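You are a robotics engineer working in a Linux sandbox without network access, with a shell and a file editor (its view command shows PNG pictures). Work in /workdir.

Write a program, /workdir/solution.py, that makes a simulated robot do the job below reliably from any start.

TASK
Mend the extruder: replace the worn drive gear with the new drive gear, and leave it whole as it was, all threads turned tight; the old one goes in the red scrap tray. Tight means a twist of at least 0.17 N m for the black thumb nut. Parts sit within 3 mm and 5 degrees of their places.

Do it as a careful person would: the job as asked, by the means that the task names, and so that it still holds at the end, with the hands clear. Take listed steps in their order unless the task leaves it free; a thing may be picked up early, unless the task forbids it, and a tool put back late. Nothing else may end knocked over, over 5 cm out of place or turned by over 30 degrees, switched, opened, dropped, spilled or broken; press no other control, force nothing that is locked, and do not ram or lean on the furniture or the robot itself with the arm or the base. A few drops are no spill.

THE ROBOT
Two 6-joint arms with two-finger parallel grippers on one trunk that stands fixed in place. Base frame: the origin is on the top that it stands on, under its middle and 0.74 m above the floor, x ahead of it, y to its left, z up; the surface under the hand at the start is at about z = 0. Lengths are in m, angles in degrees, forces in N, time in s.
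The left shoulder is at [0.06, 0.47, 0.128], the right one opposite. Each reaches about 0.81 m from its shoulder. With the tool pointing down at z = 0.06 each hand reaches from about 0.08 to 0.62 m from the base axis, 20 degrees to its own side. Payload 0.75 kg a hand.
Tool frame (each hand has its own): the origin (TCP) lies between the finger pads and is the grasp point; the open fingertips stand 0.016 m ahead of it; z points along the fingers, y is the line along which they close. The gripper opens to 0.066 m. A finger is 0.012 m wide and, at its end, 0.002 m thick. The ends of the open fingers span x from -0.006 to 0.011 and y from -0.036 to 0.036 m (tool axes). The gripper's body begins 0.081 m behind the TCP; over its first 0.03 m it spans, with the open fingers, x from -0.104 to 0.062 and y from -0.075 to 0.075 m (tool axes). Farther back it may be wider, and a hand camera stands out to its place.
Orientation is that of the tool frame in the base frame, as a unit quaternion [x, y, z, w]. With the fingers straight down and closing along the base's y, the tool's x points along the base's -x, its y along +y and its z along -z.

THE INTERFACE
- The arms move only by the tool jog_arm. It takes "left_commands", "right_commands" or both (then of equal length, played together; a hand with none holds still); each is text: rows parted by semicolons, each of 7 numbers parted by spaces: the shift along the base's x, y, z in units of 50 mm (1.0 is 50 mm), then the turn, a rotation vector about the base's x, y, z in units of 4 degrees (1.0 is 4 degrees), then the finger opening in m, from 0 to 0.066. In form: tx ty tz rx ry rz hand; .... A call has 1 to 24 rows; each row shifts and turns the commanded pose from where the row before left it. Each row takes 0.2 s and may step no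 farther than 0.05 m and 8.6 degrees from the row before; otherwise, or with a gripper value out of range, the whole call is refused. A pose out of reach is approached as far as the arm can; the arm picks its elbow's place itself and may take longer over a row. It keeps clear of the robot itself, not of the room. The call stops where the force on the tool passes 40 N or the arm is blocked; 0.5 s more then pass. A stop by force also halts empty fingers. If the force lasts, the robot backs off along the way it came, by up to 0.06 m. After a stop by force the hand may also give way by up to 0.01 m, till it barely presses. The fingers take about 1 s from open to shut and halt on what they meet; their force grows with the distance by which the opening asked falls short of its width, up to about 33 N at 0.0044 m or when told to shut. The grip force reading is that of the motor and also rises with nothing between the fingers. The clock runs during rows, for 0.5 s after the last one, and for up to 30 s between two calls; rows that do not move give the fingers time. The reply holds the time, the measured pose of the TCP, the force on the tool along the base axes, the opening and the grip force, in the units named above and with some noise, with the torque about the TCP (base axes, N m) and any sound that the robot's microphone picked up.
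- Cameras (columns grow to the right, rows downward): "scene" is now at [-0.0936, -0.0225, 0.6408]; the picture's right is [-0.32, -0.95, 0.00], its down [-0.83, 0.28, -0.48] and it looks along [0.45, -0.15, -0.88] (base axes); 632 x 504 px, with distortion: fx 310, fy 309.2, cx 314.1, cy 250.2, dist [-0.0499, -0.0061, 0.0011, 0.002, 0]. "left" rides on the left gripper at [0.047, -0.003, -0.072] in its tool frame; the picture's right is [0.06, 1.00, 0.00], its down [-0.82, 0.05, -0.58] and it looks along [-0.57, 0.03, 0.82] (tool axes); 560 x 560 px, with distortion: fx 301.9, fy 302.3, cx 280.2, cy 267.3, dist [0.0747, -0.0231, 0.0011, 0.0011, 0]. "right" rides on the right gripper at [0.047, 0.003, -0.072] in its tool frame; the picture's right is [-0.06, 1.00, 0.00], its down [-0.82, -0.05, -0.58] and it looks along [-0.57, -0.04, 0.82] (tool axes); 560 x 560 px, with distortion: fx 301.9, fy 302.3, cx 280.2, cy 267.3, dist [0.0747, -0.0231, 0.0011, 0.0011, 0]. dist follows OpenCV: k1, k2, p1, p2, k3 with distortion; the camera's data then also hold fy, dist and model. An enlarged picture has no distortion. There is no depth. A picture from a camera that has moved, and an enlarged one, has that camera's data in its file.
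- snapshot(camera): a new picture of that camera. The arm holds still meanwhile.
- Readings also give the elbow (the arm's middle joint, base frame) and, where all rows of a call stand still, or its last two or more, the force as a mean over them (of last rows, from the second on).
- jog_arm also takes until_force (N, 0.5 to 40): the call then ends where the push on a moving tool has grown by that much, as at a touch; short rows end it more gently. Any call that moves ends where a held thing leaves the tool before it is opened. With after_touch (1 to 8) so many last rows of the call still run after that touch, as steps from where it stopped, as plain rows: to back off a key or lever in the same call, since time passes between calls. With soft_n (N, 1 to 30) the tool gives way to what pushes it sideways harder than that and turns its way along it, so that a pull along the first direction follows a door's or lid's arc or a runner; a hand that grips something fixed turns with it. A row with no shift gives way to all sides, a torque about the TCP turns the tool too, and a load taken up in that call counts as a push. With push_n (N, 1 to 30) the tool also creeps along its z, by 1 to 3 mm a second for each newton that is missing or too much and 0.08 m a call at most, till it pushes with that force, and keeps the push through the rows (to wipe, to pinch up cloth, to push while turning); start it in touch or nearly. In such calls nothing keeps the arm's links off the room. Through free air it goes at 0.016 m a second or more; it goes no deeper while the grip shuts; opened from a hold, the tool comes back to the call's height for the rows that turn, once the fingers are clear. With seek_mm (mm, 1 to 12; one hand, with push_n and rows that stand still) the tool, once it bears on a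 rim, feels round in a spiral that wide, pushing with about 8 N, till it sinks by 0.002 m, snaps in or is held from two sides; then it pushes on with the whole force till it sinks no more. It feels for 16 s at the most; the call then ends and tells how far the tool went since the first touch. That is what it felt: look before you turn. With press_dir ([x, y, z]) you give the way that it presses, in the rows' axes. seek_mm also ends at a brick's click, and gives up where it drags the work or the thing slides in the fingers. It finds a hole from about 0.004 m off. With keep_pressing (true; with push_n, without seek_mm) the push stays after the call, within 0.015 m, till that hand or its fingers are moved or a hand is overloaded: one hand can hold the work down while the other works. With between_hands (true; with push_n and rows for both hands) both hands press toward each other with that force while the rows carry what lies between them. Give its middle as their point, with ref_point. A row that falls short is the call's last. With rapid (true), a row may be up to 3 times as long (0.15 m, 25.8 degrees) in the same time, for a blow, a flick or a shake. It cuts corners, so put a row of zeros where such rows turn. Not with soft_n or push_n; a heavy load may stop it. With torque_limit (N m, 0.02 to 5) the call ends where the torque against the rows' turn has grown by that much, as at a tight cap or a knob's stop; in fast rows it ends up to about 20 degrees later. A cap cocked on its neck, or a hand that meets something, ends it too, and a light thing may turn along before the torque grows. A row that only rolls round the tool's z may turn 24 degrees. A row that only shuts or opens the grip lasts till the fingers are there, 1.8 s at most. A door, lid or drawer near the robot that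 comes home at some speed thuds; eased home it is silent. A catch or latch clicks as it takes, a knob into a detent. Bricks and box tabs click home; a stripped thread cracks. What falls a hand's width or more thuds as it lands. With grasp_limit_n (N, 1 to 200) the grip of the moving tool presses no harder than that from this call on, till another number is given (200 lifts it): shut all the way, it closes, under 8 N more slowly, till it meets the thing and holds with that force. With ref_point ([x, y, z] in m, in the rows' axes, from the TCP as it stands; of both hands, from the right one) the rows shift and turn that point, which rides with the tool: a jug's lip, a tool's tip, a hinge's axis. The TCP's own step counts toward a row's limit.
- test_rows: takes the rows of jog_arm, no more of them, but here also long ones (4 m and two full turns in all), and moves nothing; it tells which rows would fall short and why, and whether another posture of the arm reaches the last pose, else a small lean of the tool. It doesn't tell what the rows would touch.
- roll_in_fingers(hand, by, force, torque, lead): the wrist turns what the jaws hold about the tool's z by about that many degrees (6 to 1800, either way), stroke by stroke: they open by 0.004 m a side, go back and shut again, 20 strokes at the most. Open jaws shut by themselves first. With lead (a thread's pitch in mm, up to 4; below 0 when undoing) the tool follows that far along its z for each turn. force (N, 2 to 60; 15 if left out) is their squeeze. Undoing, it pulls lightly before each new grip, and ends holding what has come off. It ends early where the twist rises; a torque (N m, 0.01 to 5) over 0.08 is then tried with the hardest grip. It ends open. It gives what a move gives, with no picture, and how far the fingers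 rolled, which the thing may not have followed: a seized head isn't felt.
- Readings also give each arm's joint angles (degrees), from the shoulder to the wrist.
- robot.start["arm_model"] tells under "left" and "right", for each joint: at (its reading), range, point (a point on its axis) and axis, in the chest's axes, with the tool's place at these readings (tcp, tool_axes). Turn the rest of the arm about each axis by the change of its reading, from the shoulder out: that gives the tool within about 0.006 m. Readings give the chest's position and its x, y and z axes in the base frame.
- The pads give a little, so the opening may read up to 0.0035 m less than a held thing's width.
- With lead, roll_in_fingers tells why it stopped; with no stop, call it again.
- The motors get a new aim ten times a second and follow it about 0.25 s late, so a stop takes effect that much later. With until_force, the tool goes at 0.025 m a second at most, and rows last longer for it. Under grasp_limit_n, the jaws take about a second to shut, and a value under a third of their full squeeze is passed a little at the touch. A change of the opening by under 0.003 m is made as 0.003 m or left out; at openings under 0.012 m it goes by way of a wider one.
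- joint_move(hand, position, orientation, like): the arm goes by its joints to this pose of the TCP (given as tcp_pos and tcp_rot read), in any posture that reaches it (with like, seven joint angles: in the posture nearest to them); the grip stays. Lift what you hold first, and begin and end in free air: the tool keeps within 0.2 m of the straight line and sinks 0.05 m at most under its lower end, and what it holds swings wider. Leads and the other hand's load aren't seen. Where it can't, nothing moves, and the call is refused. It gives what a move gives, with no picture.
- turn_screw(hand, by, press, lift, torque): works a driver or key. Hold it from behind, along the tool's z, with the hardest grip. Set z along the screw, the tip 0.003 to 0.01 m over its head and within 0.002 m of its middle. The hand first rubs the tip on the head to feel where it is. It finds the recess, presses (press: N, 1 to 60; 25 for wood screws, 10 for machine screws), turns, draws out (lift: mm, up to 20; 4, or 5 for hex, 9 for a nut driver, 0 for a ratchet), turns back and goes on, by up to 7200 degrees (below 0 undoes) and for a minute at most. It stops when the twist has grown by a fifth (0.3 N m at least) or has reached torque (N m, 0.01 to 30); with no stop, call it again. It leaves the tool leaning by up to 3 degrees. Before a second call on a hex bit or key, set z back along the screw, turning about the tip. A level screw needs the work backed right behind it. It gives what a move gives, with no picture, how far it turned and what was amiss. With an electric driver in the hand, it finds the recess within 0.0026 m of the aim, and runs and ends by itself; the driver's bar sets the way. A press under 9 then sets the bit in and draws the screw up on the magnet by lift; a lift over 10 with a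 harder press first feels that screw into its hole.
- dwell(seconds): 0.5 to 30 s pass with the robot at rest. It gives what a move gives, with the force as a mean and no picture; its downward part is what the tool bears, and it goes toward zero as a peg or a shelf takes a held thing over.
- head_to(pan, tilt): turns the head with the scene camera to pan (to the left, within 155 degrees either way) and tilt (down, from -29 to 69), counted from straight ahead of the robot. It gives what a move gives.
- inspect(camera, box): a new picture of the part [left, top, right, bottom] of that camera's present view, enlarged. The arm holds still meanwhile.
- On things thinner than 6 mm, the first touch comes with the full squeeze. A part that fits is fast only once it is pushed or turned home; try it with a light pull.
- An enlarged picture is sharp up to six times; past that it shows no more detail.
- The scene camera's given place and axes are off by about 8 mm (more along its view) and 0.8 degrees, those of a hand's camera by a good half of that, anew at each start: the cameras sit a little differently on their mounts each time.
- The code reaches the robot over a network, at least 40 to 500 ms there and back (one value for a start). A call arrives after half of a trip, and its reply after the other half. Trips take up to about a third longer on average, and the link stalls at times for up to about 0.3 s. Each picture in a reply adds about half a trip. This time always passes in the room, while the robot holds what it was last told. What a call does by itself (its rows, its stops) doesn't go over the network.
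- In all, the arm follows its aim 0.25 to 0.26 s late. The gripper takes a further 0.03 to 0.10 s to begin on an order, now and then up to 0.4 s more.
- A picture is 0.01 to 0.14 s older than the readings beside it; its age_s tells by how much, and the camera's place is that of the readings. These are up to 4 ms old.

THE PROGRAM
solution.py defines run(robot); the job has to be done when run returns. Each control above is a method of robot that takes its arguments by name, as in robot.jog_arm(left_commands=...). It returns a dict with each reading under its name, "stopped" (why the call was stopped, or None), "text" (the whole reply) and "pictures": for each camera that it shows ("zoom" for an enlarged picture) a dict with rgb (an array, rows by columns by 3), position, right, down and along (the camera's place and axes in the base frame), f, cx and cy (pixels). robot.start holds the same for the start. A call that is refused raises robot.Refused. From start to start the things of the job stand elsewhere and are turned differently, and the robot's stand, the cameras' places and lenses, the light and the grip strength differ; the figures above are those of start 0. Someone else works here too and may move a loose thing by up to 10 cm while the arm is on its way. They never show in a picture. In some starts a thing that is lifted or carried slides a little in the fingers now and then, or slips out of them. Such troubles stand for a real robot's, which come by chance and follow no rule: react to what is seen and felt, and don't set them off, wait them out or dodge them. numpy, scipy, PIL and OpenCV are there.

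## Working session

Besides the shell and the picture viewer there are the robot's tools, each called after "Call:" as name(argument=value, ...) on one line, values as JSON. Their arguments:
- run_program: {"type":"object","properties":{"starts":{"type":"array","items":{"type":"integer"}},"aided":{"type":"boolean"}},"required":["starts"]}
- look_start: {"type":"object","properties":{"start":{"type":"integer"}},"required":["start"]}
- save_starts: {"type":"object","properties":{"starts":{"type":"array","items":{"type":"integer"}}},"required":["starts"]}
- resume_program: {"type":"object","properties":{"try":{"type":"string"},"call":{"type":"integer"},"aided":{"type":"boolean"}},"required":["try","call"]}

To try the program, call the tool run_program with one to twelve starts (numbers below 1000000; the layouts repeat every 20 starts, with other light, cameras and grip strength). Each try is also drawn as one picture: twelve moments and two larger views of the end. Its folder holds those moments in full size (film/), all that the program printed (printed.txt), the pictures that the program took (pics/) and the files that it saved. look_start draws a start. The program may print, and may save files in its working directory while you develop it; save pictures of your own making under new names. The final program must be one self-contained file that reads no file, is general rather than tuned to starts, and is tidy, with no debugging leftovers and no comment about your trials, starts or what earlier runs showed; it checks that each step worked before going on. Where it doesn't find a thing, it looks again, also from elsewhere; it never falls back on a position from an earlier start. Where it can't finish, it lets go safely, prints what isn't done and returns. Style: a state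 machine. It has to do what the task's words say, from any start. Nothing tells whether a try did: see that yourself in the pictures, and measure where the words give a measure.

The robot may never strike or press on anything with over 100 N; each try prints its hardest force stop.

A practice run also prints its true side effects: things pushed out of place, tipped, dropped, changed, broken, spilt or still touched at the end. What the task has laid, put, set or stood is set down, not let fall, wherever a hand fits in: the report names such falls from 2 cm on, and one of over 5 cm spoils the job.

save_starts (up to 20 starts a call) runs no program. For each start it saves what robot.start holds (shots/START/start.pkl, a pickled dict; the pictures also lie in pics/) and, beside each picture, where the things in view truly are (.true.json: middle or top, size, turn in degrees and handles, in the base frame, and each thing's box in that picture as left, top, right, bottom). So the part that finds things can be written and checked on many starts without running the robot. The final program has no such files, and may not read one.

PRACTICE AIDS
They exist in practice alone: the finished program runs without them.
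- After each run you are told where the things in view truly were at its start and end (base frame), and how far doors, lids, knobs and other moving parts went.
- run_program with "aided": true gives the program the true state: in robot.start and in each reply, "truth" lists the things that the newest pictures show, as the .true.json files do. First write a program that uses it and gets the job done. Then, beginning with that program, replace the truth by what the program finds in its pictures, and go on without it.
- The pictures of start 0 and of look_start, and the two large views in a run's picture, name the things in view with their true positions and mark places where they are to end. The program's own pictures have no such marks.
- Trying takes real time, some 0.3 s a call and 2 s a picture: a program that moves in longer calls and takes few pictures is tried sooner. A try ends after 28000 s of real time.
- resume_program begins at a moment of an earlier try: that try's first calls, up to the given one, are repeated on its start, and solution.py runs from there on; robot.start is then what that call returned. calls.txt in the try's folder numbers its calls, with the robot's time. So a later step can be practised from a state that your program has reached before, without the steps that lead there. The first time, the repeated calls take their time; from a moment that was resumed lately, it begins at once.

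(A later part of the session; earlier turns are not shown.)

```bash
cd /workdir && cat src/d_arm.py
```

```text
# ------------------------------------------------------------------ an arm

JOINTS = [0, 1, 3, 4, 5, 6]                   # the six that move
SHOULDER, ELBOW, PITCH, ROLL = 1, 2, 4, 5
ROW_UNITS = np.array([50, 50, 50, 4, 4, 4.0])
ROW_GRAIN = np.array([0.1, 0.1, 0.1, 0.04, 0.04, 0.04])    # the robot rounds finer steps
GRIPPER_LOW, GRIPPER_HIGH = np.array([-104, -75, -140]), np.array([62, 75, -81])


def grained(row):
    return np.round(row / ROW_GRAIN) * ROW_GRAIN


class Arm:
    """Kinematics, calibration and motion of one arm.

    q holds the joint readings. The calibration (six joint offsets, then the shift and turn of
    the camera on its mount) makes true poses of them. The joints trail their aim by a bias
    and, in the direction of travel, by a dead band. Every free move teaches both of these,
    and any shift of the commanded pose, which the robot does not report.
    """

    def __init__(self, robot, side):
        self.robot, self.side = robot, side
        model, chest = robot.start["arm_model"][side], np.array(robot.start["chest position"])
        self.zero, self.limits = np.array(model["at"])[JOINTS], np.array(model["range"])[JOINTS]
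        self.points, self.axes = np.array(model["point"])[JOINTS] + chest, unit(np.array(model["axis"])[JOINTS])
        self.home = pose(Rotation.from_matrix(np.array(model["tool_axes"]).T).as_matrix(), model["tcp"] + chest)
        self.base, self.roll_sign = self.points[SHOULDER], -np.sign(self.axes[ROLL] @ self.home[:3, 2])
        self.calibration, self.calibrated = np.zeros(12), False
        self.lag = np.array([0, -1, -0.2, 0, 0, 0, 0.1, 1.15, 0.3, 0, 0, 0])
        self.lag_doubt = variances(0.08, 0.4, 0.3, 0.1, 0.1, 0.15, 0.05, 0.3, 0.15, 0, 0, 0, 2, 2, 5)
        self.read(robot.start)
        self.opening = round(self.width * MM, 3)
        self.mount = inv(self.pose) @ View(robot.start["pictures"][side]).pose
        self.command = self.pose
        lag = np.cross(self.command[:3, 2], [0, 0, -1])
        if norm(lag) < 0.03:                  # it has been told to point straight down
            self.command = moved(self.command, np.r_[0, 0, 0, np.degrees(lag)])
        self.aim = self.inverse(self.command)

    def forward(self, q):
        """The tool's pose and the Jacobian (mm and degrees a degree) at these joint angles."""
        T, axes, points = np.eye(4), [], []
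        for R, axis, point in zip(turn(self.axes * (q - self.zero)[:, None]), self.axes, self.points):
            axes.append(T[:3, :3] @ axis)
            points.append(apply(T, point))
            T = T @ pose(R, point - R @ point)
        T = T @ self.home
        return T, np.c_[np.radians(np.cross(axes, T[:3, 3] - points)) / MM, axes].T

    def inverse(self, T):
        """Joint readings that put the tool at T, or stretch the arm towards it."""
        a, elbow, wrist = self.axes, self.points[ELBOW], self.points[PITCH]
        upper, fore, target = elbow - self.base, wrist - elbow, apply(T @ inv(self.home), wrist) - self.base
        bend = (target @ target - upper @ upper - fore @ fore) / (2 * norm(upper) * norm(fore))
        d = np.zeros(6)
        d[2] = np.degrees(np.arccos(np.clip(bend, -1, 0.985))) - angle_about(a[2], upper, fore)
        d[0] = angle_about(a[0], upper + fore, target)
        d[1] = angle_about(a[1], upper + turn(a[2] * d[2]) @ fore, turn(-a[0] * d[0]) @ target)
        rest = turn(-a[2] * d[2]) @ turn(-a[1] * d[1]) @ turn(-a[0] * d[0]) @ T[:3, :3] @ self.home[:3, :3].T
        d[4] = np.degrees(np.arccos(np.clip(a[3] @ rest @ a[5], -1, 1))) - angle_about(a[4], a[3], a[5])
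        d[3] = angle_about(a[3], turn(a[4] * d[4]) @ a[5], rest @ a[5])
        d[5] = angle_about(a[5], a[4], turn(-a[4] * d[4]) @ turn(-a[3] * d[3]) @ rest @ a[4])
        return wrapped(self.zero + d - self.calibration[:6])

    def strain(self, T):
        """How awkward it is to hold the tool at T; infinite where the arm cannot."""
        q = self.inverse(T)
        slack = np.minimum(q - self.limits[:, 0], self.limits[:, 1] - q)
        span = (apply(T @ inv(self.home), self.points[PITCH]) - self.base)[:2]
        to_pole = norm(self.base[:2] + span * np.clip(-self.base[:2] @ span / (span @ span), 0, 1))
        if not 28 < q[ELBOW] < 152 or q[PITCH] < 12 or slack.min() < 8 or to_pole < 0.07:
            return np.inf
        return np.square(np.maximum([60 - q[ELBOW], q[ELBOW] - 130, 40 - q[PITCH], 30 - slack.min()], 0) / 12).sum()

    @property
    def pose(self):
        return self.forward(self.q + self.calibration[:6])[0]

    @property
    def empty(self):
        """Have the fingers shut on nothing?"""
        return self.width < 8

    def roll(self, T=None):
        """The last joint's angle, now or at T, counted anticlockwise as seen from behind the tool."""
        return (self.q if T is None else self.inverse(T))[ROLL] * self.roll_sign

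    def read(self, reply):
        q = np.array(reply[f"{self.side}_joint angles"])[JOINTS]
        T = pose(Rotation.from_quat(reply[f"{self.side}_tcp_rot"]).as_matrix(), reply[f"{self.side}_tcp_pos"])
        self.q = q + self.correction(q, T, np.full(6, 0.04))
        self.width = reply[f"{self.side}_opening"] / MM
        self.twist = reply[f"{self.side}_wrist_torque"][2]

    def correction(self, q, T, freedom):
        """The change of q, of about the given size for each joint, that brings the tool closer to T."""
        F, J = self.forward(q)
        return np.linalg.solve(J.T @ J / 0.01 + np.diag(freedom ** -2.0), J.T @ gap(F, T) / 0.01)

    def jog(self, rows, aim, hold=2, **options):
        """Play rows of shift (mm) and turn (degrees) that end at this joint aim. Returns what stopped them, if anything."""
        rows, lead = [*rows, *[np.zeros(6)] * hold], np.r_[(self.aim - self.q)[:ROLL], 0]
        for k in range(0, len(rows), 24):
            text = ";".join(" ".join(f"{v:.4f}" for v in (*row / ROW_UNITS, self.opening)) for row in rows[k:k + 24])
            reply = self.robot.jog_arm(**{f"{self.side}_commands": text}, **options)
            self.read(reply)
            if reply["stopped"] or "out of reach" in reply["text"]:
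                self.start_afresh(lead)
                return reply["stopped"] or "the pose is out of reach"
        self.aim, self.command = aim, reduce(moved, rows, self.command)
        return None

    def start_afresh(self, lead):
        """Take the commanded pose to be where the arm is, but for this lead of the joints' aim."""
        self.aim, self.command = self.q + lead, self.forward(self.q + lead)[0]
        self.lag_doubt += variances(np.full(6, 0.3), np.zeros(6), 3, 3, 10)

    def send(self, aims, **options):
        rows, T = [], self.command
        for q in aims:
            N = self.forward(q)[0]
            step = gap(T, N)
            for left in range(int(max(norm(step[:3]) / 49, norm(step[3:]) / 8.5)) + 1, 0, -1):
                rows.append(grained(gap(T, N) / left))
                T = moved(T, rows[-1])
        return self.jog(rows, aims[-1], **options)

    def spin(self, angle, pace=22, **options):
        """Turn the last joint alone, anticlockwise as seen from behind the tool, by at most pace degrees a row."""
        count = int(abs(angle) / pace) + 1
        rows = [grained(np.r_[0, 0, 0, -self.command[:3, 2] * angle / count])] * count
        self.lag_doubt[:6, :6] += variances(np.full(6, abs(angle) / 2000))
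        return self.jog(rows, self.aim + np.eye(6)[ROLL] * angle * self.roll_sign, **options)

    def follow(self, way, free, **options):
        """Drive the joints through these readings, making up for their lag."""
        start = q = self.q
        bias, band = self.lag[:6], np.maximum(self.lag[6:], 0)
        side, run, aims = np.clip((self.aim - q - bias) / (band + 1e-6), -1, 1), np.zeros(6), []
        for goal in way:
            step = goal - q
            new_side = np.where(abs(step) > 0.02, np.sign(step), 0)
            if np.abs((new_side - side) * band).max() > 0.4:
                aims.append(q + bias + new_side * band)
            aims.append(goal + bias + new_side * band)
            q, side, run = goal, new_side, np.where(run * step < 0, 0, run) + step
        stopped = self.send(aims, **options)
        drift = min(0.4, 0.07 + 0.01 * np.abs(self.q - start)[:ROLL].max())
        self.lag_doubt[:6, :6] += variances(np.array([0.3, 1, 0.6, 0.3, 0.5, 0.5]) * drift)
        if free and not stopped:
            if norm(self.forward(q)[1][:3] @ (self.q - q)) > 30:
                self.start_afresh(bias)
                return "it ended far from its goal"
            self.learn_lag(side, np.where(np.abs(run) > 0.15, 0, band))
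        return stopped

    def learn_lag(self, side, slack):
        """A Kalman update from where the joints came to rest, each on the given side of its dead band."""
        to_joints = inv(self.forward(self.q)[1])
        H = np.c_[np.eye(6), np.diag(side), -to_joints[:, :3]]
        noise = to_joints @ variances(0.5, 0.5, 0.5, 0.2, 0.2, 0.2) @ to_joints.T + variances(slack + 0.03)
        gain = self.lag_doubt @ H.T @ inv(H @ self.lag_doubt @ H.T + noise)
        change, shift = np.split(gain @ (self.aim - self.q - H[:, :12] @ self.lag), [12])
        self.lag, self.lag_doubt = np.clip(self.lag + change, -3, 3), self.lag_doubt - gain @ H @ self.lag_doubt
        self.command, self.aim = at(*shift) @ self.command, self.aim + to_joints[:, :3] @ shift

    def route(self, stops, step=25):
        """Joint readings along straight lines through the stops, at most step mm apart."""
        offsets, way, here, poses = self.calibration[:6], [self.q], self.pose[:3, 3], []
        for T in stops:
            q0, q1, shift = way[-1], self.inverse(T), T[:3, 3] - here
            count = int(max(norm(shift) / MM / step, np.abs(q1 - q0).max() / 8)) + 1
            for u in np.arange(1, count + 1) / count:
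                poses.append(pose(self.forward(q0 + u * (q1 - q0) + offsets)[0][:3, :3], here + u * shift))
                way.append(self.inverse(poses[-1]))
            here = T[:3, 3]
        way, freedom = np.array(way[1:]), np.full(6, 2.0)
        if np.abs(way[:, SHOULDER] - self.q[SHOULDER]).max() < 0.4:    # not worth crossing its dead band
            way[:, SHOULDER], freedom[SHOULDER] = self.q[SHOULDER], 1e-4
        if norm(gap(self.forward(way[-1] + offsets)[0], stops[-1])[:3]) > 30:
            raise Setback(f"the {self.side} arm does not reach so far")
        return [q + np.clip(self.correction(q + offsets, T, freedom), -1.5, 1.5) for q, T in zip(way, poses)]

    def go(self, *stops, step=25):
        """Move through free air."""
        stopped = self.follow(self.route(stops, step), free=True)
        if stopped:
            raise Setback(f"the {self.side} arm was stopped: {stopped}")

    def push(self, *stops, step=3, **options):
        """Move while in touch with something. Returns why the move was stopped, if it was."""
        return self.follow(self.route(stops, step), free=False, **options)

    def settle(self, T, across=0.8, height=2, tries=5):
        """Go to T, and again until the tool rests that close (mm) to it."""
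        for _ in range(tries):
            miss = gap(self.pose, T)
            if norm(miss[:2]) < across and abs(miss[2]) < height and norm(miss[3:]) < 1.2:
                return
            self.go(T, step=8)

    def descend(self, T, across=0.8):
        """Come down on T in two moves, so that the second one knows the lag."""
        self.go(raised(T, 20), raised(T, 9), step=8)
        self.settle(T, across)

    def set_fingers(self, millimetres):
        self.opening = millimetres * MM
        self.jog([], self.aim, hold=3 if millimetres else 1)

    def camera(self, q, calibration):
        return self.forward(q + calibration[:6])[0] @ moved(self.mount, calibration[6:])

    def look(self, point=None, half=280):
        """A view of so many pixels to each side of a point; without a point, of the whole picture."""
        camera = self.camera(self.q, self.calibration)
        local = np.array([0, 0, 1]) if point is None else apply(inv(camera), point)
        x, y = np.clip(local[:2] / local[2] * 302 + [280, 267], half, 560 - half).astype(int).tolist()
        view = View(self.robot.inspect(camera=self.side, box=[x - half, y - half, x + half, y + half])["pictures"]["zoom"])
        view.pose, view.blockers = camera, [(finger_shape(self.width * MM), self.pose)]
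        return view

    def sight_fingers(self):
        """Where the camera sees the point between the fingertips, in its own frame."""
        tip = np.array([PAD, 0, TIPS]) * MM
        view = self.look(apply(self.pose, tip), 150)
        fingers, view.blockers = view.blockers[0][0], []
        search = Search(view, fingers, self.pose, tip, (2, 2, 2, 0.3, 0.3, 0.3))
        T, score = max(search.fit(self.pose), search.scan([self.pose], 6), key=lambda found: found[1])
        return apply(inv(view.pose) @ T, tip) if score > 0.4 else None

    def calibrate(self, sightings, extruder, doubt, tip=None):
        """Fit the calibration to sightings (q, pose in the camera) of the extruder and to the fingertips.

        Returns the extruder's pose and how badly the sightings agree with it.
        """
        sigmas = np.array([2, 1.5, 1.5, 2.5, 2.5, 2.5, 4, 4, 4, 0.4, 0.4, 0.4, doubt, doubt, 1.5])

        def placed(x):
            return upright(np.r_[extruder[:2, 3] + x[12:14] * MM, 0], heading(extruder) + x[14])

        def misses(x):
            rows = [x / sigmas]
            if tip is not None:
                rows.append((apply(moved(self.mount, x[6:12]), tip) / MM - [PAD, 0, TIPS]) / [0.2, 0.2, 0.3])
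            for q, seen in sightings:
                miss = gap(placed(x) @ MIDDLE, self.camera(q, x[:12]) @ seen @ MIDDLE)
                rows.append(miss / [0.3, 0.3, 0.6, 0.15, 0.15, 0.12])
            return np.hstack(rows)

        x = np.zeros(15)
        for _ in range(4):
            miss = misses(x)
            J = np.array([misses(x + d) - miss for d in 1e-3 * np.eye(15)]).T / 1e-3
            x = x - np.linalg.lstsq(J, miss, rcond=None)[0]
        self.calibration = x[:12]
        return placed(x), np.sqrt(np.mean(misses(x) ** 2))
```

```bash
cd /workdir && sed -n 1,420p src/e_job.py
```

```text
# ------------------------------------------------------------------ the job

WHOLE = [NEW_GEAR, COVER, NUT]
TRAVEL = 145         # height of the tool between places
POLE = np.array([[0, 0, z] for z in np.arange(0, 0.6, 0.02)])
BOARD = np.array([[0.14 * u, y, 0.265 * u] for u in np.linspace(0, 1, 11) for y in np.linspace(-0.21, 0.21, 15)])
CORE = np.array([[x, 0, z] for x in (-0.02, 0, 0.02) for z in (0.045, 0.076)])
ROOM = 32            # from the gripper to the leaflet, the axis of the head's pole and the extruder's core
SNUG, TIGHT = 0.28, 0.37     # twist readings (N m), the wrist's friction included: the least, and the one to aim at
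THREAD_PITCH, THREAD_LENGTH = 1.0, 6.2
NUT_OPENING = 36
MAX_SETBACKS, MAX_STEPS, MAX_STROKES = 16, 150, 60


def in_reach(T):
    return -0.2 < T[0, 3] < 0.55 and abs(T[1, 3]) < 0.5


class Job:
    """The state machine. Each state is a method; what is known of the things decides the next one."""

    def __init__(self, robot):
        self.robot = robot
        self.left, self.right = self.arms = Arm(robot, "left"), Arm(robot, "right")
        self.random = np.random.default_rng(0)
        self.scene, self.scene_shift, self.obstacles = None, np.zeros(3), POLE
        self.extruder = self.leaflet = None
        self.anchor = None                       # the extruder's pose before the nut is turned
        self.trays = {}                          # their poses
        self.stack = [WORN_GEAR, COVER, NUT]     # what is on the extruder, from below
        self.rise = 0                            # height of the top one over its seat
        self.places = {}                         # poses of the parts that lie about
        self.lost = {}                           # last known poses of the parts that are missing
        self.holder = self.held = self.in_hand = None
        self.setbacks = 0
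        self.upset = self.ready = self.surveyed = self.scrapped = self.tight = self.checked = False

    # ---- the machine

    def next_part(self):
        """The loose part that is due: the worn gear for the tray, then what the stack lacks."""
        if self.stack != WHOLE[:len(self.stack)] or self.stack == WHOLE or self.rise > 2:
            return None
        return WHOLE[len(self.stack)] if self.scrapped else WORN_GEAR

    def next_state(self):
        if self.upset:
            return self.regroup
        if not self.surveyed:
            return self.survey
        if self.held is WORN_GEAR:
            return self.scrap
        if self.held:
            return self.fit if self.ready else self.park
        if self.lost:
            return self.search
        if self.next_part():
            return self.pick_up
        if self.stack != WHOLE:
            return self.unscrew if self.stack[-1] is NUT else self.take_off
        if not self.tight:
            return self.tighten
        return None if self.checked else self.check

    def run(self):
        for _ in range(MAX_STEPS):
            state = self.next_state()
            if state is None:
                print("the extruder is mended")
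                return
            self.enter(state)
            if self.setbacks >= MAX_SETBACKS:
                break
        self.give_up()

    def enter(self, state):
        print(state.__name__)
        try:
            state()
        except (Setback, self.robot.Refused) as setback:
            print(f"  {setback}")
            self.setbacks += 1
            self.upset = True

    def give_up(self):
        self.enter(self.regroup)
        if self.held:
            self.enter(self.park)
        self.enter(self.withdraw)
        undone = [f"the {part.name} is not fitted" for part in WHOLE if part not in self.stack or WORN_GEAR in self.stack]
        undone += ["the worn gear is not in the scrap tray"] * (not self.scrapped)
        undone += ["the nut is not tight"] * (not self.tight)
        print("not done:", ", ".join(undone) or "the last check")

    # ---- states

    def withdraw(self):
        for arm in self.arms:
            self.rest(arm)

    def survey(self):
        """Draw the arms back and find the things with the scene camera; after a setback, from another angle."""
        self.withdraw()
        pan, nod = self.random.uniform(-1, 1, 2) * min(self.setbacks, 3) * [5, 2]
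        self.robot.head_to(pan=pan, tilt=62 + nod)
        self.scene = self.scene_view()
        self.find_extruder()
        self.find_leaflet()
        for tray in (SCRAP_TRAY, PARTS_TRAY):
            if not self.find_tray(self.scene, tray, 25) and tray not in self.trays:
                raise Setback(f"the {tray.colour.__name__} tray is not in sight")
        if WORN_GEAR in self.stack:
            self.places[NEW_GEAR] = raised(self.trays[PARTS_TRAY], PARTS_TRAY.floor)
        self.surveyed = True

    def unscrew(self):
        arm = self.nearer_arm(NUT)
        self.approach_nut(arm)
        undone = self.rise
        for _ in range(MAX_STROKES):
            first, last = self.stroke(arm)
            if undone > THREAD_LENGTH + 0.3 and self.rise > THREAD_LENGTH - 1.4:
                in_hand = self.grip_nut(arm, last, PAD)
                if self.comes_along(arm, in_hand):
                    self.hold(arm, NUT, in_hand)
                    self.draw_off()
                    return
            self.grip_nut(arm, first)
            undone += self.turn_nut(arm, last - first, press=0)[0]
        raise Setback("the nut does not come off")

    def take_off(self):
        part = self.stack[-1]
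        arm = self.right if part is WORN_GEAR else self.nearer_arm(part)
        self.overlook(arm)
        seat = self.extruder @ raised(part.seat, self.rise)
        cost, goal = cheapest((cost + tilt(turned(y=180) @ T) / 6, T) for group in part.grasps(seat, 0.4 * part.hole)
                              for cost, T in [self.easiest(arm, part, group)])
        if not np.isfinite(cost):
            raise Setback(f"the {arm.side} arm does not reach the {part.name}")
        goal = inv(self.extruder) @ goal
        arm.opening = (part.width + 18) * MM
        self.travel(arm, raised(self.extruder @ goal, 45))
        self.see_extruder(arm)
        arm.descend(self.extruder @ goal)
        self.shut_on(arm, part, self.extruder @ raised(part.seat, self.rise))
        self.draw_off()

    def park(self):
        self.put_down(self.free_spots())

    def scrap(self):
        arm = self.holder
        self.see_scrap_tray(arm)
        self.put_down([(0, raised(self.trays[SCRAP_TRAY], SCRAP_TRAY.floor)[:3, 3])])
        self.see_scrap_tray(arm)

    def pick_up(self):
        """Take up the part that is due. If it has moved, note where it is now and begin anew."""
        part = self.next_part()
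        arm, goal = self.plan_pick(part)
        self.make_way(arm)
        arm.opening = (part.width + 18) * MM
        self.travel(arm, raised(goal, 45))
        goal = self.see_part(arm, part, goal, 35)
        if goal is not None:
            arm.descend(goal, 0.9)
            goal = self.see_part(arm, part, goal, 0)
        if goal is not None:
            arm.settle(goal, 0.9)
            self.shut_on(arm, part, self.places[part])
            arm.go(raised(arm.pose, 20), step=8)
            self.see_held()
            self.ready = np.isfinite(self.seating(arm, part, self.in_hand)[0])

    def fit(self):
        """Put the held part on its post, after a look past it at the extruder."""
        arm, part = self.holder, self.held
        goal = self.seating(arm, part, self.in_hand)[1]
        asides = [at(*self.extruder[:2, 1] * side, part.entry + 25) @ goal for side in (-40, 40)]
        self.travel(arm, min(asides, key=lambda T: self.cost(arm, T)))
        self.see_extruder(arm, 8)
        self.engage()
        self.lower()
        self.leave_on_post()

    def tighten(self):
        arm = self.nearer_arm(NUT)
        self.approach_nut(arm)
        for _ in range(MAX_STROKES):
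            first, last = self.stroke(arm)
            self.grip_nut(arm, last)
            press, pace = 4.5 if self.rise > 4 else 0, 22 if self.rise > 2 else 8
            resisted = self.turn_nut(arm, first - last, press, pace=pace, torque_limit=0.15)[1]
            if resisted and self.rise > 3:       # the thread has not started straight
                self.grip_nut(arm, first)
                self.turn_nut(arm, last - first, press=0)
            elif resisted and self.twist_home(arm, first, last):
                self.tight = True
                return
        raise Setback("the nut does not get tight")

    def check(self):
        view = self.overlook(self.nearer_arm(NUT))
        for part in (COVER, NUT):
            height = self.height_on_post(view, part)
            if height is None or height > 2:
                raise Setback(f"the {part.name} is not seated")
        self.withdraw()
        self.checked = True

    def regroup(self):
        """After a setback: leave a part that is on a post there, and free the fingers of the nut."""
        self.upset = self.ready = self.surveyed = False
        for arm in self.arms:
            if arm is not self.holder:
                self.release_nut(arm)
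        if self.held:
            self.holder.push(self.holder.pose)
            miss = self.off_seat()
            if self.holder.empty:
                self.lose(self.held, self.holder.pose @ self.in_hand)
            elif norm(miss[:2]) < 5 and miss[2] < self.held.entry - 2:
                self.lower()
                self.leave_on_post()

    def search(self):
        """Find a missing part: on its post, round where it last was, or wherever the scene camera shows its colour."""
        part, last = next(iter(self.lost.items()))
        if apart(last, self.extruder) < 80 and self.found_on_post(part):
            return
        here, visited = part.middle(last) * [1, 1, 0], []
        ring = [here + 0.13 * turn([0, 0, yaw])[0] for yaw in self.random.uniform(0, 90) + np.arange(0, 360, 90)]
        for spot in (here, *self.suspects(self.scene, part, here), *ring, *[T[:3, 3] for T in self.trays.values()]):
            arm = min(self.arms, key=lambda arm: norm(spot - arm.base))
            T = self.viewpoint(arm, np.array([max(spot[0], 0.05), spot[1], 0]), 140)
            if self.cost(arm, T) > 20 or any(apart(spot, other) < 40 for other in visited) or not self.way(arm, T):
                continue
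            visited.append(spot)
            self.make_way(arm)
            self.travel(arm, T)
            view = arm.look()
            for tray in self.trays:
                self.find_tray(view, tray, 7)
            for suspect in self.suspects(view, part, here):
                T, score = self.identify(arm.look(suspect, 60 if part.tooth else 110), part, suspect)
                if score > 0.45:
                    self.note(part, T @ turned(z=180 * (abs(wrapped(heading(T) - heading(last))) > 90)))
                    return
        raise Setback(f"the {part.name} is not to be found")

    # ---- what is where

    def note(self, part, T):
        if part.attitude(T) == 1:                # roll it so that its x points down
            T = T @ turned(z=np.degrees(np.arctan2(-T[2, 1], -T[2, 0])))
        self.places[part] = T
        self.lost.pop(part, None)
        if part is WORN_GEAR:
            self.scrapped = np.abs(apply(inv(self.trays[SCRAP_TRAY]), part.middle(T))).max() < 48 * MM

    def hold(self, arm, part, in_hand):
        self.holder, self.held, self.in_hand = arm, part, in_hand
        self.ready = False
        self.places.pop(part, None)
        if part in self.stack:
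            self.stack.remove(part)
            self.rise = 0

    def lose(self, part, T):
        print(f"  the {part.name} is missing")
        self.lost[part] = T
        self.places.pop(part, None)
        if part is self.held:
            self.holder.opening = (part.width + 18) * MM
            self.holder = self.held = None

    # ---- finding things

    def scene_view(self, box=None):
        reply = self.robot.inspect(camera="scene", box=box) if box else self.robot.snapshot(camera="scene")
        view = View(reply["pictures"]["zoom" if box else "scene"])
        view.pose[:3, 3] += self.scene_shift
        return view

    def assembly(self, without=()):
        return joined((BODY, at()), *[(part.shape, raised(part.seat, self.rise * (part is self.stack[-1])))
                                      for part in self.stack if part not in without])

    def find_extruder(self):
        known = self.extruder
        patches = [T[:3, 3] for T, sides in self.scene.patches(red, 0.075) if in_reach(T) and 20 < sides[0] < 105]
        for centre in sorted(patches, key=lambda centre: centre[0] if known is None else apart(centre, known)):
            x, y = np.clip(self.scene.project(centre + [0, 0, 0.075]), [75, 60], self.scene.size - [75, 60]).astype(int).tolist()
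            search = Search(self.scene_view([x - 75, y - 60, x + 75, y + 60]), self.assembly(),
                            upright(centre, 0), MIDDLE[:3, 3], (30, 30, 10, 1, 1, 300))
            yaws = heading(known) + np.arange(-80, 81, 5) if self.calibrated else range(0, 360, 5)
            T, score = search.scan([search.swung(search.guess, z=yaw) for yaw in yaws], 45, 10)
            if score > 0.48:
                T = upright(self.scene.at_height(self.scene.project(T[:3, 3]), 0), heading(T))
                if not self.calibrated or norm(gap(known, T) / [15, 15, 15, 6, 6, 6]) > 1:
                    self.extruder = T
                return
        if not self.lost:        # a missing part may be what hides it
            raise Setback("the extruder is not in sight")

    def find_leaflet(self):
        """Search the table beyond the extruder for the leaflet, so as to keep clear of it."""
        guess = upright(self.extruder[:3, 3] * [1, 0, 0] + [0.18, 0, 0], 0)
        search = Search(self.scene, LEAFLET, guess, np.zeros(3), (150, 150, 6, 1, 1, 20))
        starts = [guess @ at(x, y) @ turned(z=yaw) for x in range(-120, 121, 60) for y in range(-200, 201, 100)
                  for yaw in range(-24, 25, 4)]
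        T, score = search.scan(starts, 60, 10)
        if score > 0.45:
            self.leaflet, self.obstacles = T, np.r_[POLE, apply(T, BOARD)]

    def find_tray(self, view, tray, tolerance):
        """Note the tray's pose if the view shows a square of its colour and, within the tolerance (mm), of its size."""
        miss, T = cheapest((np.abs(sides - tray.side).max(), T) for T, sides in view.patches(tray.colour, 0.72 * tray.height * MM)
                           if in_reach(T) and apart(T, self.extruder) > 80)
        if miss < tolerance:
            self.trays[tray] = T
        return miss < tolerance

    def see_scrap_tray(self, arm):
        """Look at the red tray from above until it is seen in the same place twice."""
        for _ in range(4):
            before = self.trays[SCRAP_TRAY]
            self.travel(arm, self.viewpoint(arm, before[:3, 3], 165))
            if not self.find_tray(arm.look(), SCRAP_TRAY, 28):
                raise Setback("the red tray is not where it was")
            if apart(before, self.trays[SCRAP_TRAY]) < 10:
                break
        if WORN_GEAR in self.places:
            self.note(WORN_GEAR, self.places[WORN_GEAR])

    def suspects(self, view, part, near):
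        """The likeliest places for a missing part among those where the view shows its colour."""
        known = [(other.shape, T) for other, T in self.places.items()] + [(LEAFLET, self.leaflet)] * (self.leaflet is not None)
        merits = []
        for spot, strength in view.spots(part.colour, part.width, known):
            on_extruder = self.assembly().hides(apply(inv(self.extruder), view.eye), apply(inv(self.extruder), [spot]))[0]
            merits.append((strength / (1 + on_extruder) / (1 + (apart(spot, near) / 200) ** 2), spot))
        return [spot for _, spot in sorted(merits, key=lambda found: -found[0])[:4]]

    def identify(self, view, part, spot):
        """The best fit of the part in line with the spot, in any attitude, on the table or on a ledge of the extruder."""
        attitudes = [turned(z=yaw) for yaw in np.arange(0, 180, 5)]
        if part.tooth:
            attitudes = [turned(y=flip) @ turned(z=part.tooth * k / 3) for flip in (0, 180) for k in range(3)]
            attitudes += [turned(z=yaw) @ turned(y=90) for yaw in np.arange(0, 360, 7.5)]
        shifted = []
        for ledge, reach in ((2, np.inf), (12, 90), (58, 40), (74, 40), (90, 40)):
            foot = view.at_height(view.project(spot), (ledge + 8) * MM) - [0, 0, 8 * MM]
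            for R in attitudes if apart(foot, self.extruder) < reach else ():
                search = Search(view, part.shape, part.stood(R, foot) @ R, part.middle(at()), (4, 4, 4, 6, 6, 8),
                                self.standing(part))
                shifted += [(merit * search.credit(T, part.colour), replace(search, guess=T))
                            for T, merit in search.shifts(search.guess, 18, 2)]
        fits = [(T, score * search.credit(T, part.colour)) for _, search in sorted(shifted, key=lambda found: -found[0])[:16]
                for T, score in [search.fit(search.guess)]]
        return max(fits, key=lambda found: found[1], default=(None, 0))

    def standing(self, part):
        """Shapes and poses of all that is on the table but the part."""
        things = [(self.assembly([part]), self.extruder), *[(tray.shape, T) for tray, T in self.trays.items()]]
        return things + [(other.shape, T) for other, T in self.places.items() if other is not part]

    def see_extruder(self, arm, doubt=3, without=(), point=None):
        """Look at the extruder from where the hand is, and note its pose. Parts to do without only hide it."""
        view = arm.look(apply(self.extruder, MIDDLE[:3, 3]) if point is None else point, 150)
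        blockers = [(part.shape, self.extruder @ raised(part.seat, self.rise)) for part in without]
        if self.holder is arm:
            blockers.append((self.held.shape, arm.pose @ self.in_hand))
        swing = min(doubt / 2, 1 + doubt / 6)
        search = Search(view, self.assembly(without), self.extruder, MIDDLE[:3, 3],
                        (doubt, doubt, doubt, swing, swing, 1.5 * swing), blockers)
        T, score = search.locate(12 + 2 * doubt, rounds=8 if doubt > 1 else 0)
        if score < 0.5:
            raise Setback("the extruder is not where it was")
        self.extruder = T
        return view

    @property
    def calibrated(self):
        return any(arm.calibrated for arm in self.arms)

    def make_way(self, arm):
        """Draw the other arm back. The first time that this one is to work, calibrate it on the extruder."""
        self.rest(self.left if arm is self.right else self.right)
        if not arm.calibrated:
            self.calibrate(arm)

    def overlook(self, arm, without=()):
        """Bring an empty hand over the extruder and look at it."""
        self.make_way(arm)
        self.travel(arm, self.viewpoint(arm, apply(self.extruder, [0, 0, 0.09]), 55))
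        return self.see_extruder(arm, 8, without or [NUT] * (NUT in self.stack))

    def calibrate(self, arm):
        before, sightings, doubt = self.extruder, [], 5 if self.calibrated else 10
        arm.opening, arm.calibration = 0.04, np.zeros(12)
        for distance, roll, lean in ((90, 0, 0), (60, 120, 20), (55, 0, 25), (60, -120, 5)):
            self.travel(arm, self.viewpoint(arm, apply(self.extruder, [0, 0, 0.09]), distance, roll, lean))
            view = self.see_extruder(arm, (20, 10, 8, 8)[len(sightings)])
            sightings.append((arm.q, inv(view.pose) @ self.extruder))
            self.extruder, misfit = arm.calibrate(sightings, before, doubt)
        shift = (self.extruder - before)[:3, 3]
        if misfit > 2.5 or (norm(shift) > 0.025 and not self.setbacks):
            raise Setback("the views of the extruder do not agree")
        self.extruder, misfit = arm.calibrate(sightings, before, doubt, arm.sight_fingers())
        if misfit > 2.5:
            self.extruder, _ = arm.calibrate(sightings, before, doubt)
        if not self.calibrated:
            self.scene_shift = shift
            for T in (self.scene.pose, *self.trays.values(), *self.places.values()):
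                T[:3, 3] += shift
            self.find_leaflet()
        arm.calibrated = True
```

```bash
cd /workdir && sed -n 420,830p src/e_job.py
```

```text
    def find_part(self, view, part, guess, doubt, reach=0):
        """The part's pose and the score of the fit, trying each phase of its teeth."""
        search = Search(view, part.shape, guess, np.array([0, 0, part.height * MM]), doubt)
        starts = [search.swung(guess, z=part.tooth * k / 4) for k in ((-2, -1, 0, 1) if part.tooth else (0,))]
        best = max((search.fit(T, (7, 5, 3.5, 2.5, 2, 1.5, 1.5)) for T in starts), key=lambda found: found[1])
        if reach and best[1] < 0.7:
            if not part.tooth:
                starts = [search.swung(guess, z=yaw) for yaw in np.arange(-2 * doubt[5], 2 * doubt[5] + 1, 4)]
            best = max(best, search.scan(starts, reach, 8), key=lambda found: found[1])
        return best

    def see_part(self, arm, part, goal, reach):
        """Look at a part that lies about. Returns the goal for the tool, corrected; none if the part has moved."""
        before, across = self.places[part], 12 if reach else 2
        doubt = (2, across, across, 8, 2, 8) if part.attitude(before) == 1 else (across, across, 2, 1, 1, 8)
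        view = arm.look(part.middle(before), 100 if part.tooth and not reach else 150)
        T, score = self.find_part(view, part, before, doubt, reach)
        for rise in (5, -5) if score < 0.55 else ():
            other, better = self.find_part(view, part, raised(before, rise), doubt, 10)
            if better > score + 0.08:
                T, score = other, better
        if score < 0.45:
            self.lose(part, before)
            return None
        T = T @ turned(z=heading(inv(T) @ before)) if part.tooth else T
        self.note(part, T)
        return T @ inv(before) @ goal if apart(T, before) < 8 else None

    def height_on_post(self, view, part, near=0, spread=2):
        """How high (mm) the part sits over its seat, or None if it is not on its post."""
        seat = self.extruder @ part.seat
        fits = [self.find_part(view, part, raised(seat, z), (0.3, 0.3, 3, 0.5, 0.5, 8 if part.tooth else 0.5))
                for z in np.arange(max(near - spread, 0), near + spread + 0.1, 2)]
        T, score = max(fits, key=lambda found: found[1])
        miss = (inv(seat) @ T)[:3, 3] / MM
        return max(miss[2], 0) if score > 0.42 and norm(miss[:2]) < 2 else None

    def found_on_post(self, part):
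        """Look whether the part sits on its post, and if so add it to the stack."""
        view = self.overlook(self.nearer_arm(part), [part])
        height = self.height_on_post(view, part, part.entry / 2, part.entry / 2)
        if height is not None:
            self.stack.append(part)
            self.rise = height
            self.lost.pop(part)
        return height is not None

    # ---- moving about

    def nearer_arm(self, part):
        return min(self.arms, key=lambda arm: norm((self.extruder @ part.seat)[:3, 3] - arm.base))

    def room(self, T):
        """The distance (mm) from the gripper's body at T to the nearest obstacle or the table."""
        points = self.obstacles if self.extruder is None else np.r_[self.obstacles, apply(self.extruder, CORE)]
        local = apply(inv(T), points) / MM
        lowest = T[2, 3] / MM + np.minimum(T[2, :3] * GRIPPER_LOW, T[2, :3] * GRIPPER_HIGH).sum()
        return min(norm(np.maximum(np.maximum(GRIPPER_LOW - local, local - GRIPPER_HIGH), 0), axis=1).min(), lowest + 8)

    def cost(self, arm, T):
        """How badly T suits the arm, as a place to work at and to lift from."""
        crowding = max(ROOM + 8 - self.room(T), 0) / 4
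        return arm.strain(T) + arm.strain(self.aloft(T)) / 3 + crowding ** 2

    @staticmethod
    def aloft(T):
        return raised(T, max(TRAVEL - T[2, 3] / MM, 0))

    def viewpoint(self, arm, point, distance, roll=0, lean=0):
        """A pose that points the tool at a point from so far (mm), leaning outwards or rolled as much as it needs."""
        x, y, _ = point - arm.base
        outward = upright(point, np.degrees(np.arctan2(y, x)))
        options = [(outward @ turned(y=180 - more) @ turned(z=roll + other) @ at(z=-distance), (more - lean) / 8 + abs(other) / 10)
                   for more in range(lean, 61, 5) for other in (0, -45, 45, -90, 90)]
        return min(options, key=lambda option: self.cost(arm, option[0]) + option[1])[0]

    def way(self, arm, T):
        """Stops from over the hand to over T: straight across, or by a detour where the hand turns. None if all are tight."""
        up, over = self.aloft(arm.pose), self.aloft(T)
        enough = min(ROOM, self.room(up) - 3, self.room(over) - 3)
        spots = [(x, np.copysign(y, arm.base[1]), max(up[2, 3], over[2, 3])) for x, y in ((0.2, 0.15), (0.24, 0.34))]
        ways = [[over]] + [[pose(up[:3, :3], spot), pose(over[:3, :3], spot), over] for spot in spots]

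        def tightest(stops):
            return min(enough, *(self.room(arm.forward(q + arm.calibration[:6])[0]) for q in arm.route([up, *stops])))

        best = max(ways, key=tightest)
        return best if tightest(best) >= min(enough, 15) else None

    def travel(self, arm, T):
        """Up, across and down to T."""
        up, across = self.aloft(arm.pose), self.way(arm, T)
        if across is None:
            raise Setback(f"the {arm.side} arm has no clear way")
        if up[2, 3] - arm.pose[2, 3] > 4 * MM:
            arm.go(up, step=15)
        arm.go(*across, T, step=30)

    def rest(self, arm):
        T = pose(turn([0, 180, 0]), [0.28, np.copysign(0.34, arm.base[1]), 0.2])
        if norm(gap(arm.pose, T)[:3]) > 50:
            self.travel(arm, T)

    # ---- handling parts

    def easiest(self, arm, part, poses):
        """The cost and the pose, among these, at which the arm is most at ease and the open fingers most free."""
        things = [(shape, T, 0) for shape, T in self.standing(part) if apart(T, poses[0]) < 170]
        things += [(LEAFLET, self.leaflet, 6)] * (self.leaflet is not None)
        fingers = finger_points(part.width + 16)

        def cost(P):
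            total = self.cost(arm, P) + abs(arm.roll(P) - arm.roll()) / 200
            for shape, T, margin in things if np.isfinite(total) else ():
                points = apply(P, fingers)
                free = shape.clearance(apply(inv(T), np.r_[points, points + [0, 0, 0.02]])) - margin
                total += (max(9 - free, 0) / 5) ** 2 + (max(2 - free, 0) / 0.7) ** 2
            return total

        return cheapest((cost(P), P) for P in poses)

    def seating(self, arm, part, in_hand):
        """The cost and the tool's pose for bringing the part to its seat as it lies in the hand."""
        if part.slant(in_hand, 0) > 62:
            return np.inf, None
        yaws = range(0, 360, 15) if part.tooth else (0,)
        return self.easiest(arm, part, [self.extruder @ part.seat @ turned(z=yaw) @ inv(in_hand) for yaw in yaws])

    def plan_pick(self, part):
        """The arm and the tool's pose that suit the part best, both where it lies and for what comes next."""
        options, T = [], self.places[part]
        for arm in self.arms:
            for group in part.grasps(T, 0.9 * part.hole):
                cost, goal = self.easiest(arm, part, group)
                if np.isfinite(cost):
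                    in_hand = inv(goal) @ T
                    later = part.slant(in_hand, part.lean) / 6
                    if part is not WORN_GEAR:
                        later = min(later + self.seating(arm, part, in_hand)[0], 35 + part.best_rest(in_hand)[0])
                    options.append((cost + later, (arm, goal)))
        if not options:
            raise Setback(f"no arm reaches the {part.name}")
        return cheapest(options)[1]

    def shut_on(self, arm, part, T):
        arm.set_fingers(0)
        in_hand = inv(arm.pose) @ T
        if abs(arm.width - part.span(in_hand)) > 3:
            arm.set_fingers(part.width + 18)
            raise Setback(f"the fingers missed the {part.name}")
        in_hand[1, 3] -= part.middle(in_hand)[1]
        self.hold(arm, part, in_hand)

    def let_go(self):
        """Open the fingers and lift them clear. The part counts as missing until it has been seen."""
        arm, part = self.holder, self.held
        arm.set_fingers(round(arm.width) + 14)
        self.lost[part] = arm.pose @ self.in_hand
        self.holder = self.held = None
        arm.go(raised(arm.pose, 25), step=8)

    def see_held(self, view=None):
        """Measure how the part lies in the fingers, where it may have slid or swung."""
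        arm, part = self.holder, self.held
        if arm.empty:
            raise Setback(f"the {part.name} slipped out of the fingers")
        guess, pads = arm.pose @ self.in_hand, arm.pose @ at(PAD, 0, TIPS - 4)
        view = view or arm.look(guess[:3, 3], 100 if part.tooth else 190)
        best = guess, 0
        for swing in (0, 8, -8, 16, -16, 26, -26):
            found = self.find_part(view, part, pads @ turned(y=swing) @ inv(pads) @ guess,
                                   (1.5, 1.5, 1.5, 3, 3, 8 if part.tooth else 1), 10)
            best = max(best, found, key=lambda found: found[1])
            if best[1] > (0.55 if part is NUT else 0.65):
                break
        if best[1] > 0.42:
            self.in_hand = inv(arm.pose) @ best[0]
        return best[1]

    def draw_off(self):
        """Lift the held part straight up until it is clear of the posts; the extruder has to stay down."""
        arm, part = self.holder, self.held
        start, standing, stalls = arm.pose, self.extruder, 0
        while (left := part.entry + 8 - self.off_seat()[2]) > 3:
            height = gap(start, arm.pose)[2]
            stopped = arm.push(raised(start, height + min(left + 3, 10) + 2 * stalls), step=5)
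            stalls += gap(start, arm.pose)[2] < height + 2
            if stopped or stalls > 3:
                raise Setback(f"the {part.name} does not lift off")
        self.see_held()
        self.see_extruder(arm, 3)
        if gap(standing, self.extruder)[2] > 6:
            arm.push(start, step=5)
            self.extruder = standing
            raise Setback(f"the {part.name} takes the extruder along")

    def free_spots(self):
        """Bare places on the table, each with a penalty for being crowded or awkward to reach."""
        taken = [(self.extruder, 160), *[(T, 120) for T in self.trays.values()], *[(T, 85) for T in self.places.values()]]
        tall = self.obstacles[self.obstacles[:, 2] > 0.05]
        around = np.array([[x, y, 0] for x in np.linspace(-0.05, 0.05, 9) for y in np.linspace(-0.05, 0.05, 9)])

        def cost(spot):
            pixels = np.clip(self.scene.project(spot + around), 0, self.scene.size - 1).astype(int)
            colours = self.scene.balanced[pixels[:, 1], pixels[:, 0]]
            odd = (colours.max(axis=1) > 1.3 * colours.min(axis=1)) | (abs(np.log(colours[:, 1] / np.median(colours[:, 1]))) > 0.4)
            crowding = sum(max(radius - apart(spot, T), 0) for T, radius in taken) * MM
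            free = norm((tall - spot)[:, :2], axis=1).min()
            crowding += max(0.16 - free, 0) + max(0.22 - free, 0) / 10
            reaches = [norm((spot - arm.base)[:2]) for arm in (self.holder, self.nearer_arm(self.held))]
            awkward = max(0.28 - min(reaches), max(reaches) - 0.48, 0)
            return 20 * odd.mean() + 100 * crowding + 30 * awkward + norm(spot - self.extruder[:3, 3])

        spots = []
        for spot in sorted((np.array([x, y, 0]) for x in np.arange(0.04, 0.42, 0.02) for y in np.arange(-0.36, 0.37, 0.02)), key=cost):
            if len(spots) < 30 and all(apart(spot, other) > 35 for other in spots):
                spots.append(spot)
        return [(cost(spot), spot) for spot in spots]

    def put_down(self, spots):
        """Set the held part down, as upright as the grip allows, on the best of the spots, and see that it stays there."""
        arm, part = self.holder, self.held
        lean = part.best_rest(self.in_hand)[1]

        def resting(spot, yaw):
            R = turned(z=yaw) @ turned(y=180 - lean)
            return part.stood(R @ self.in_hand, spot) @ R

        def cost(spot, yaw):
            P = resting(spot, yaw)
            T, total = P @ self.in_hand, self.cost(arm, P) + abs(arm.roll(P) - arm.roll()) / 200
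            if part.attitude(T) == 1 and part is not WORN_GEAR:      # an arm has to get at its top to right it
                righting = upright(part.middle(T), np.degrees(np.arctan2(-T[1, 2], -T[0, 2]))) @ turned(y=140) @ at(z=-12)
                total += min(40, *[self.cost(other, righting) for other in self.arms])
            return total

        _, place = cheapest((penalty + cost(spot, yaw), (spot, yaw)) for penalty, spot in spots for yaw in range(0, 360, 15))
        self.travel(arm, raised(resting(*place), 22))
        self.see_held()
        lean = np.clip(part.best_rest(self.in_hand)[1], lean - 15, lean + 15)
        goal = resting(*place)
        arm.go(raised(goal, 6), step=8)
        for _ in range(8):
            height = gap(goal, arm.pose)[2]
            stopped = arm.push(raised(goal, height - 2.5))
            if stopped or (height < 6 and height - gap(goal, arm.pose)[2] < 1):
                break
        self.let_go()
        self.note(part, self.lost[part])
        self.see_part(arm, part, goal, 10)

    def over_seat(self, height, shift=(0, 0), swivel=0):
        """The tool's pose that holds the part so high over its seat, shifted (mm) or turned about its post."""
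        part = self.held
        seat = self.extruder @ part.seat
        if part.tooth:
            swivel = heading(inv(seat) @ self.holder.pose @ self.in_hand)
        return at(*shift, height) @ seat @ at(part.hole) @ turned(z=swivel) @ at(-part.hole) @ inv(self.in_hand)

    def off_seat(self):
        """The shift (mm) and turn of the held part's hole from its seat."""
        hole = self.in_hand @ at(self.held.hole)
        return gap(self.over_seat(0) @ hole, self.holder.pose @ hole)

    def engage(self):
        """Feel for the post with light touches round the place where the camera puts it."""
        arm, part = self.holder, self.held
        outward = unit((self.extruder[:3, 3] - arm.base)[:2])
        for touch in range(16):
            if touch % 4 == 0:
                arm.go(self.over_seat(part.entry + 14), self.over_seat(part.entry + 6), step=8)
                view = self.see_extruder(arm, 0.8, point=(arm.pose @ self.in_hand)[:3, 3])
                self.see_held(view if part.tooth else None)
            spread = min(0.12 * touch, 1.0)
            shift = self.random.normal(size=2) * spread
            arm.settle(self.over_seat(part.entry + 2.5, shift), 0.35, 2, 5)
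            stalls = 0
            while stalls < 3 and (height := min(self.off_seat()[2], part.entry + 1)) > part.entry - 4.2:
                rubs = [0] if stalls == 0 else np.array([1, -1, 0]) * (0.5 * stalls + 0.5 * spread)
                stopped = arm.push(*[self.over_seat(height - 4, shift + rub * outward) for rub in rubs], step=1.5)
                stalls += 3 if stopped else height - self.off_seat()[2] < 0.8
            self.see_held()
            if self.off_seat()[2] < part.entry - 3.2:
                return
            arm.go(raised(arm.pose, part.entry + 5 - self.off_seat()[2]), step=8)
        raise Setback(f"the {part.name} does not go on its post")

    def lower(self):
        """Slide the engaged part down as far as it goes, wiggling it where it catches."""
        arm, part = self.holder, self.held
        floor = 7 if part is NUT else 0
        shift, stalls = np.clip(self.off_seat()[:2], -1, 1) / 2, 0
        for _ in range(40):
            height = self.off_seat()[2]
            if height < floor + min(1.8 * stalls, 3.6) or stalls > (3 if part.tooth else 12) or arm.empty:
                return
            if stalls % 4 == 2:
                self.see_held()
            wiggle = self.random.normal(size=(2, 3)) * min(0.4 * stalls, 1.5)
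            arm.push(*[self.over_seat(max(height - 5, floor - 2.5), shift + w[:2] / 2, w[2]) for w in wiggle], step=2.5)
            stalls = stalls + 1 if height - self.off_seat()[2] < 0.8 else 0

    def leave_on_post(self):
        part = self.held
        self.let_go()
        if not self.found_on_post(part):
            raise Setback(f"the {part.name} is not on its post")

    # ---- turning the nut

    def at_nut(self, yaw, offset=0.5):
        """The tool's pose for turning the nut, whose axis lies at this offset along the tool's x."""
        nut = raised(self.extruder @ NUT.seat, self.rise)
        return nut @ turned(z=yaw - heading(nut)) @ at(z=NUT.waist - 4 + TIPS) @ turned(y=180) @ at(-offset)

    def stroke(self, arm):
        """The ends of the longest run of headings that the wrist and the obstacles allow, in anticlockwise order."""
        yaws = np.arange(-150, 151, 7.5) - arm.roll(self.at_nut(0))
        rooms = np.array([self.room(self.at_nut(yaw)) for yaw in yaws])
        for margin in (ROOM, ROOM - 3, ROOM - 6):
            clear = rooms >= min(margin, np.percentile(rooms, 65))
            runs = np.split(np.arange(len(yaws)), np.flatnonzero(np.diff(clear)) + 1)
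            first, last = yaws[max((run for run in runs if clear[run[0]]), key=len)[[0, -1]]]
            if last - first >= 150:
                break
        return first, last

    def approach_nut(self, arm):
        self.rise = self.height_on_post(self.overlook(arm), NUT, 4, 4)
        if self.rise is None:
            self.rise = 0
            raise Setback("the nut is not on its stud")
        arm.opening = NUT_OPENING * MM
        self.travel(arm, raised(self.at_nut(np.mean(self.stroke(arm))), 28))
        self.see_extruder(arm, 3, [NUT])
        self.anchor = self.extruder
        arm.descend(self.at_nut(np.mean(self.stroke(arm))), 2)

    @staticmethod
    def release_nut(arm):
        if not arm.opening:
            arm.push(arm.pose, hold=1)
            arm.set_fingers(NUT_OPENING)

    def grip_nut(self, arm, yaw, offset=0.5):
        """Swing the open fingers round to the heading and shut them on the nut. Returns its pose in the hand."""
        self.release_nut(arm)
        if (low := gap(arm.pose, self.at_nut(yaw))[2]) > 2.5:
            arm.go(raised(arm.pose, low))
        if arm.spin(arm.roll(self.at_nut(yaw)) - arm.roll()):
            raise Setback("the hand cannot swing round the nut")
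        height = self.height_on_post(self.see_extruder(arm, 3, [NUT]), NUT, self.rise, 0)
        self.rise = self.rise if height is None else height
        arm.settle(self.at_nut(yaw, offset))
        arm.set_fingers(0)
        if abs(arm.width - NUT.width) > 3:
            raise Setback("the fingers missed the nut")
        in_hand = inv(arm.pose) @ raised(self.extruder @ NUT.seat, self.rise)
        in_hand[1, 3] = 0
        return in_hand

    def turn_nut(self, arm, angle, press, **options):
        """Bear down by press (mm) and turn the gripped nut anticlockwise, steering against any creep of the extruder.

        Returns how far the nut should have risen, and any stop.
        """
        creep = gap(self.anchor @ NUT.seat, self.extruder @ NUT.seat)[:2]
        back = -creep * np.clip(0.6 * (norm(creep) - 1.5), 0, 4) / (norm(creep) + 1e-6)
        arm.push(at(*back, -press) @ arm.pose, hold=1)
        roll = arm.roll()
        stopped = arm.spin(angle, **options)
        rise = (arm.roll() - roll) / 360 * THREAD_PITCH
        self.rise = max(self.rise + rise, 0)
        return rise, stopped

    def comes_along(self, arm, in_hand):
        """Pull lightly: does the gripped nut rise from the extruder? If not, go back down."""
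        start = arm.pose
        if not arm.push(raised(start, 7)) and arm.width > NUT.width - 3:
            self.see_extruder(arm, 3, [NUT])
            if gap(self.extruder @ NUT.seat, arm.pose @ in_hand)[2] > self.rise + 2.2:
                return True
        arm.push(start)
        return False

    def twist_home(self, arm, first, last):
        """Turn the seated nut on in small steps until the twist shows that it is tight."""
        self.grip_nut(arm, min(last, (first + last) / 2 + 55), 1.5)
        twists, steady = [0], np.zeros(1)
        for _ in np.arange(4, min(last - first, 110), 4):
            if steady[-1] > TIGHT or (steady[:-15] > SNUG).any() or arm.spin(-4, hold=1):
                break
            twists.append(arm.twist)
            steady = np.convolve(twists, [0.5, 0.5], "valid")
        print(f"  twist on the nut: {steady.max():.2f} N m")
        self.release_nut(arm)
        return steady.max() > SNUG


def run(robot):
    Job(robot).run()
```

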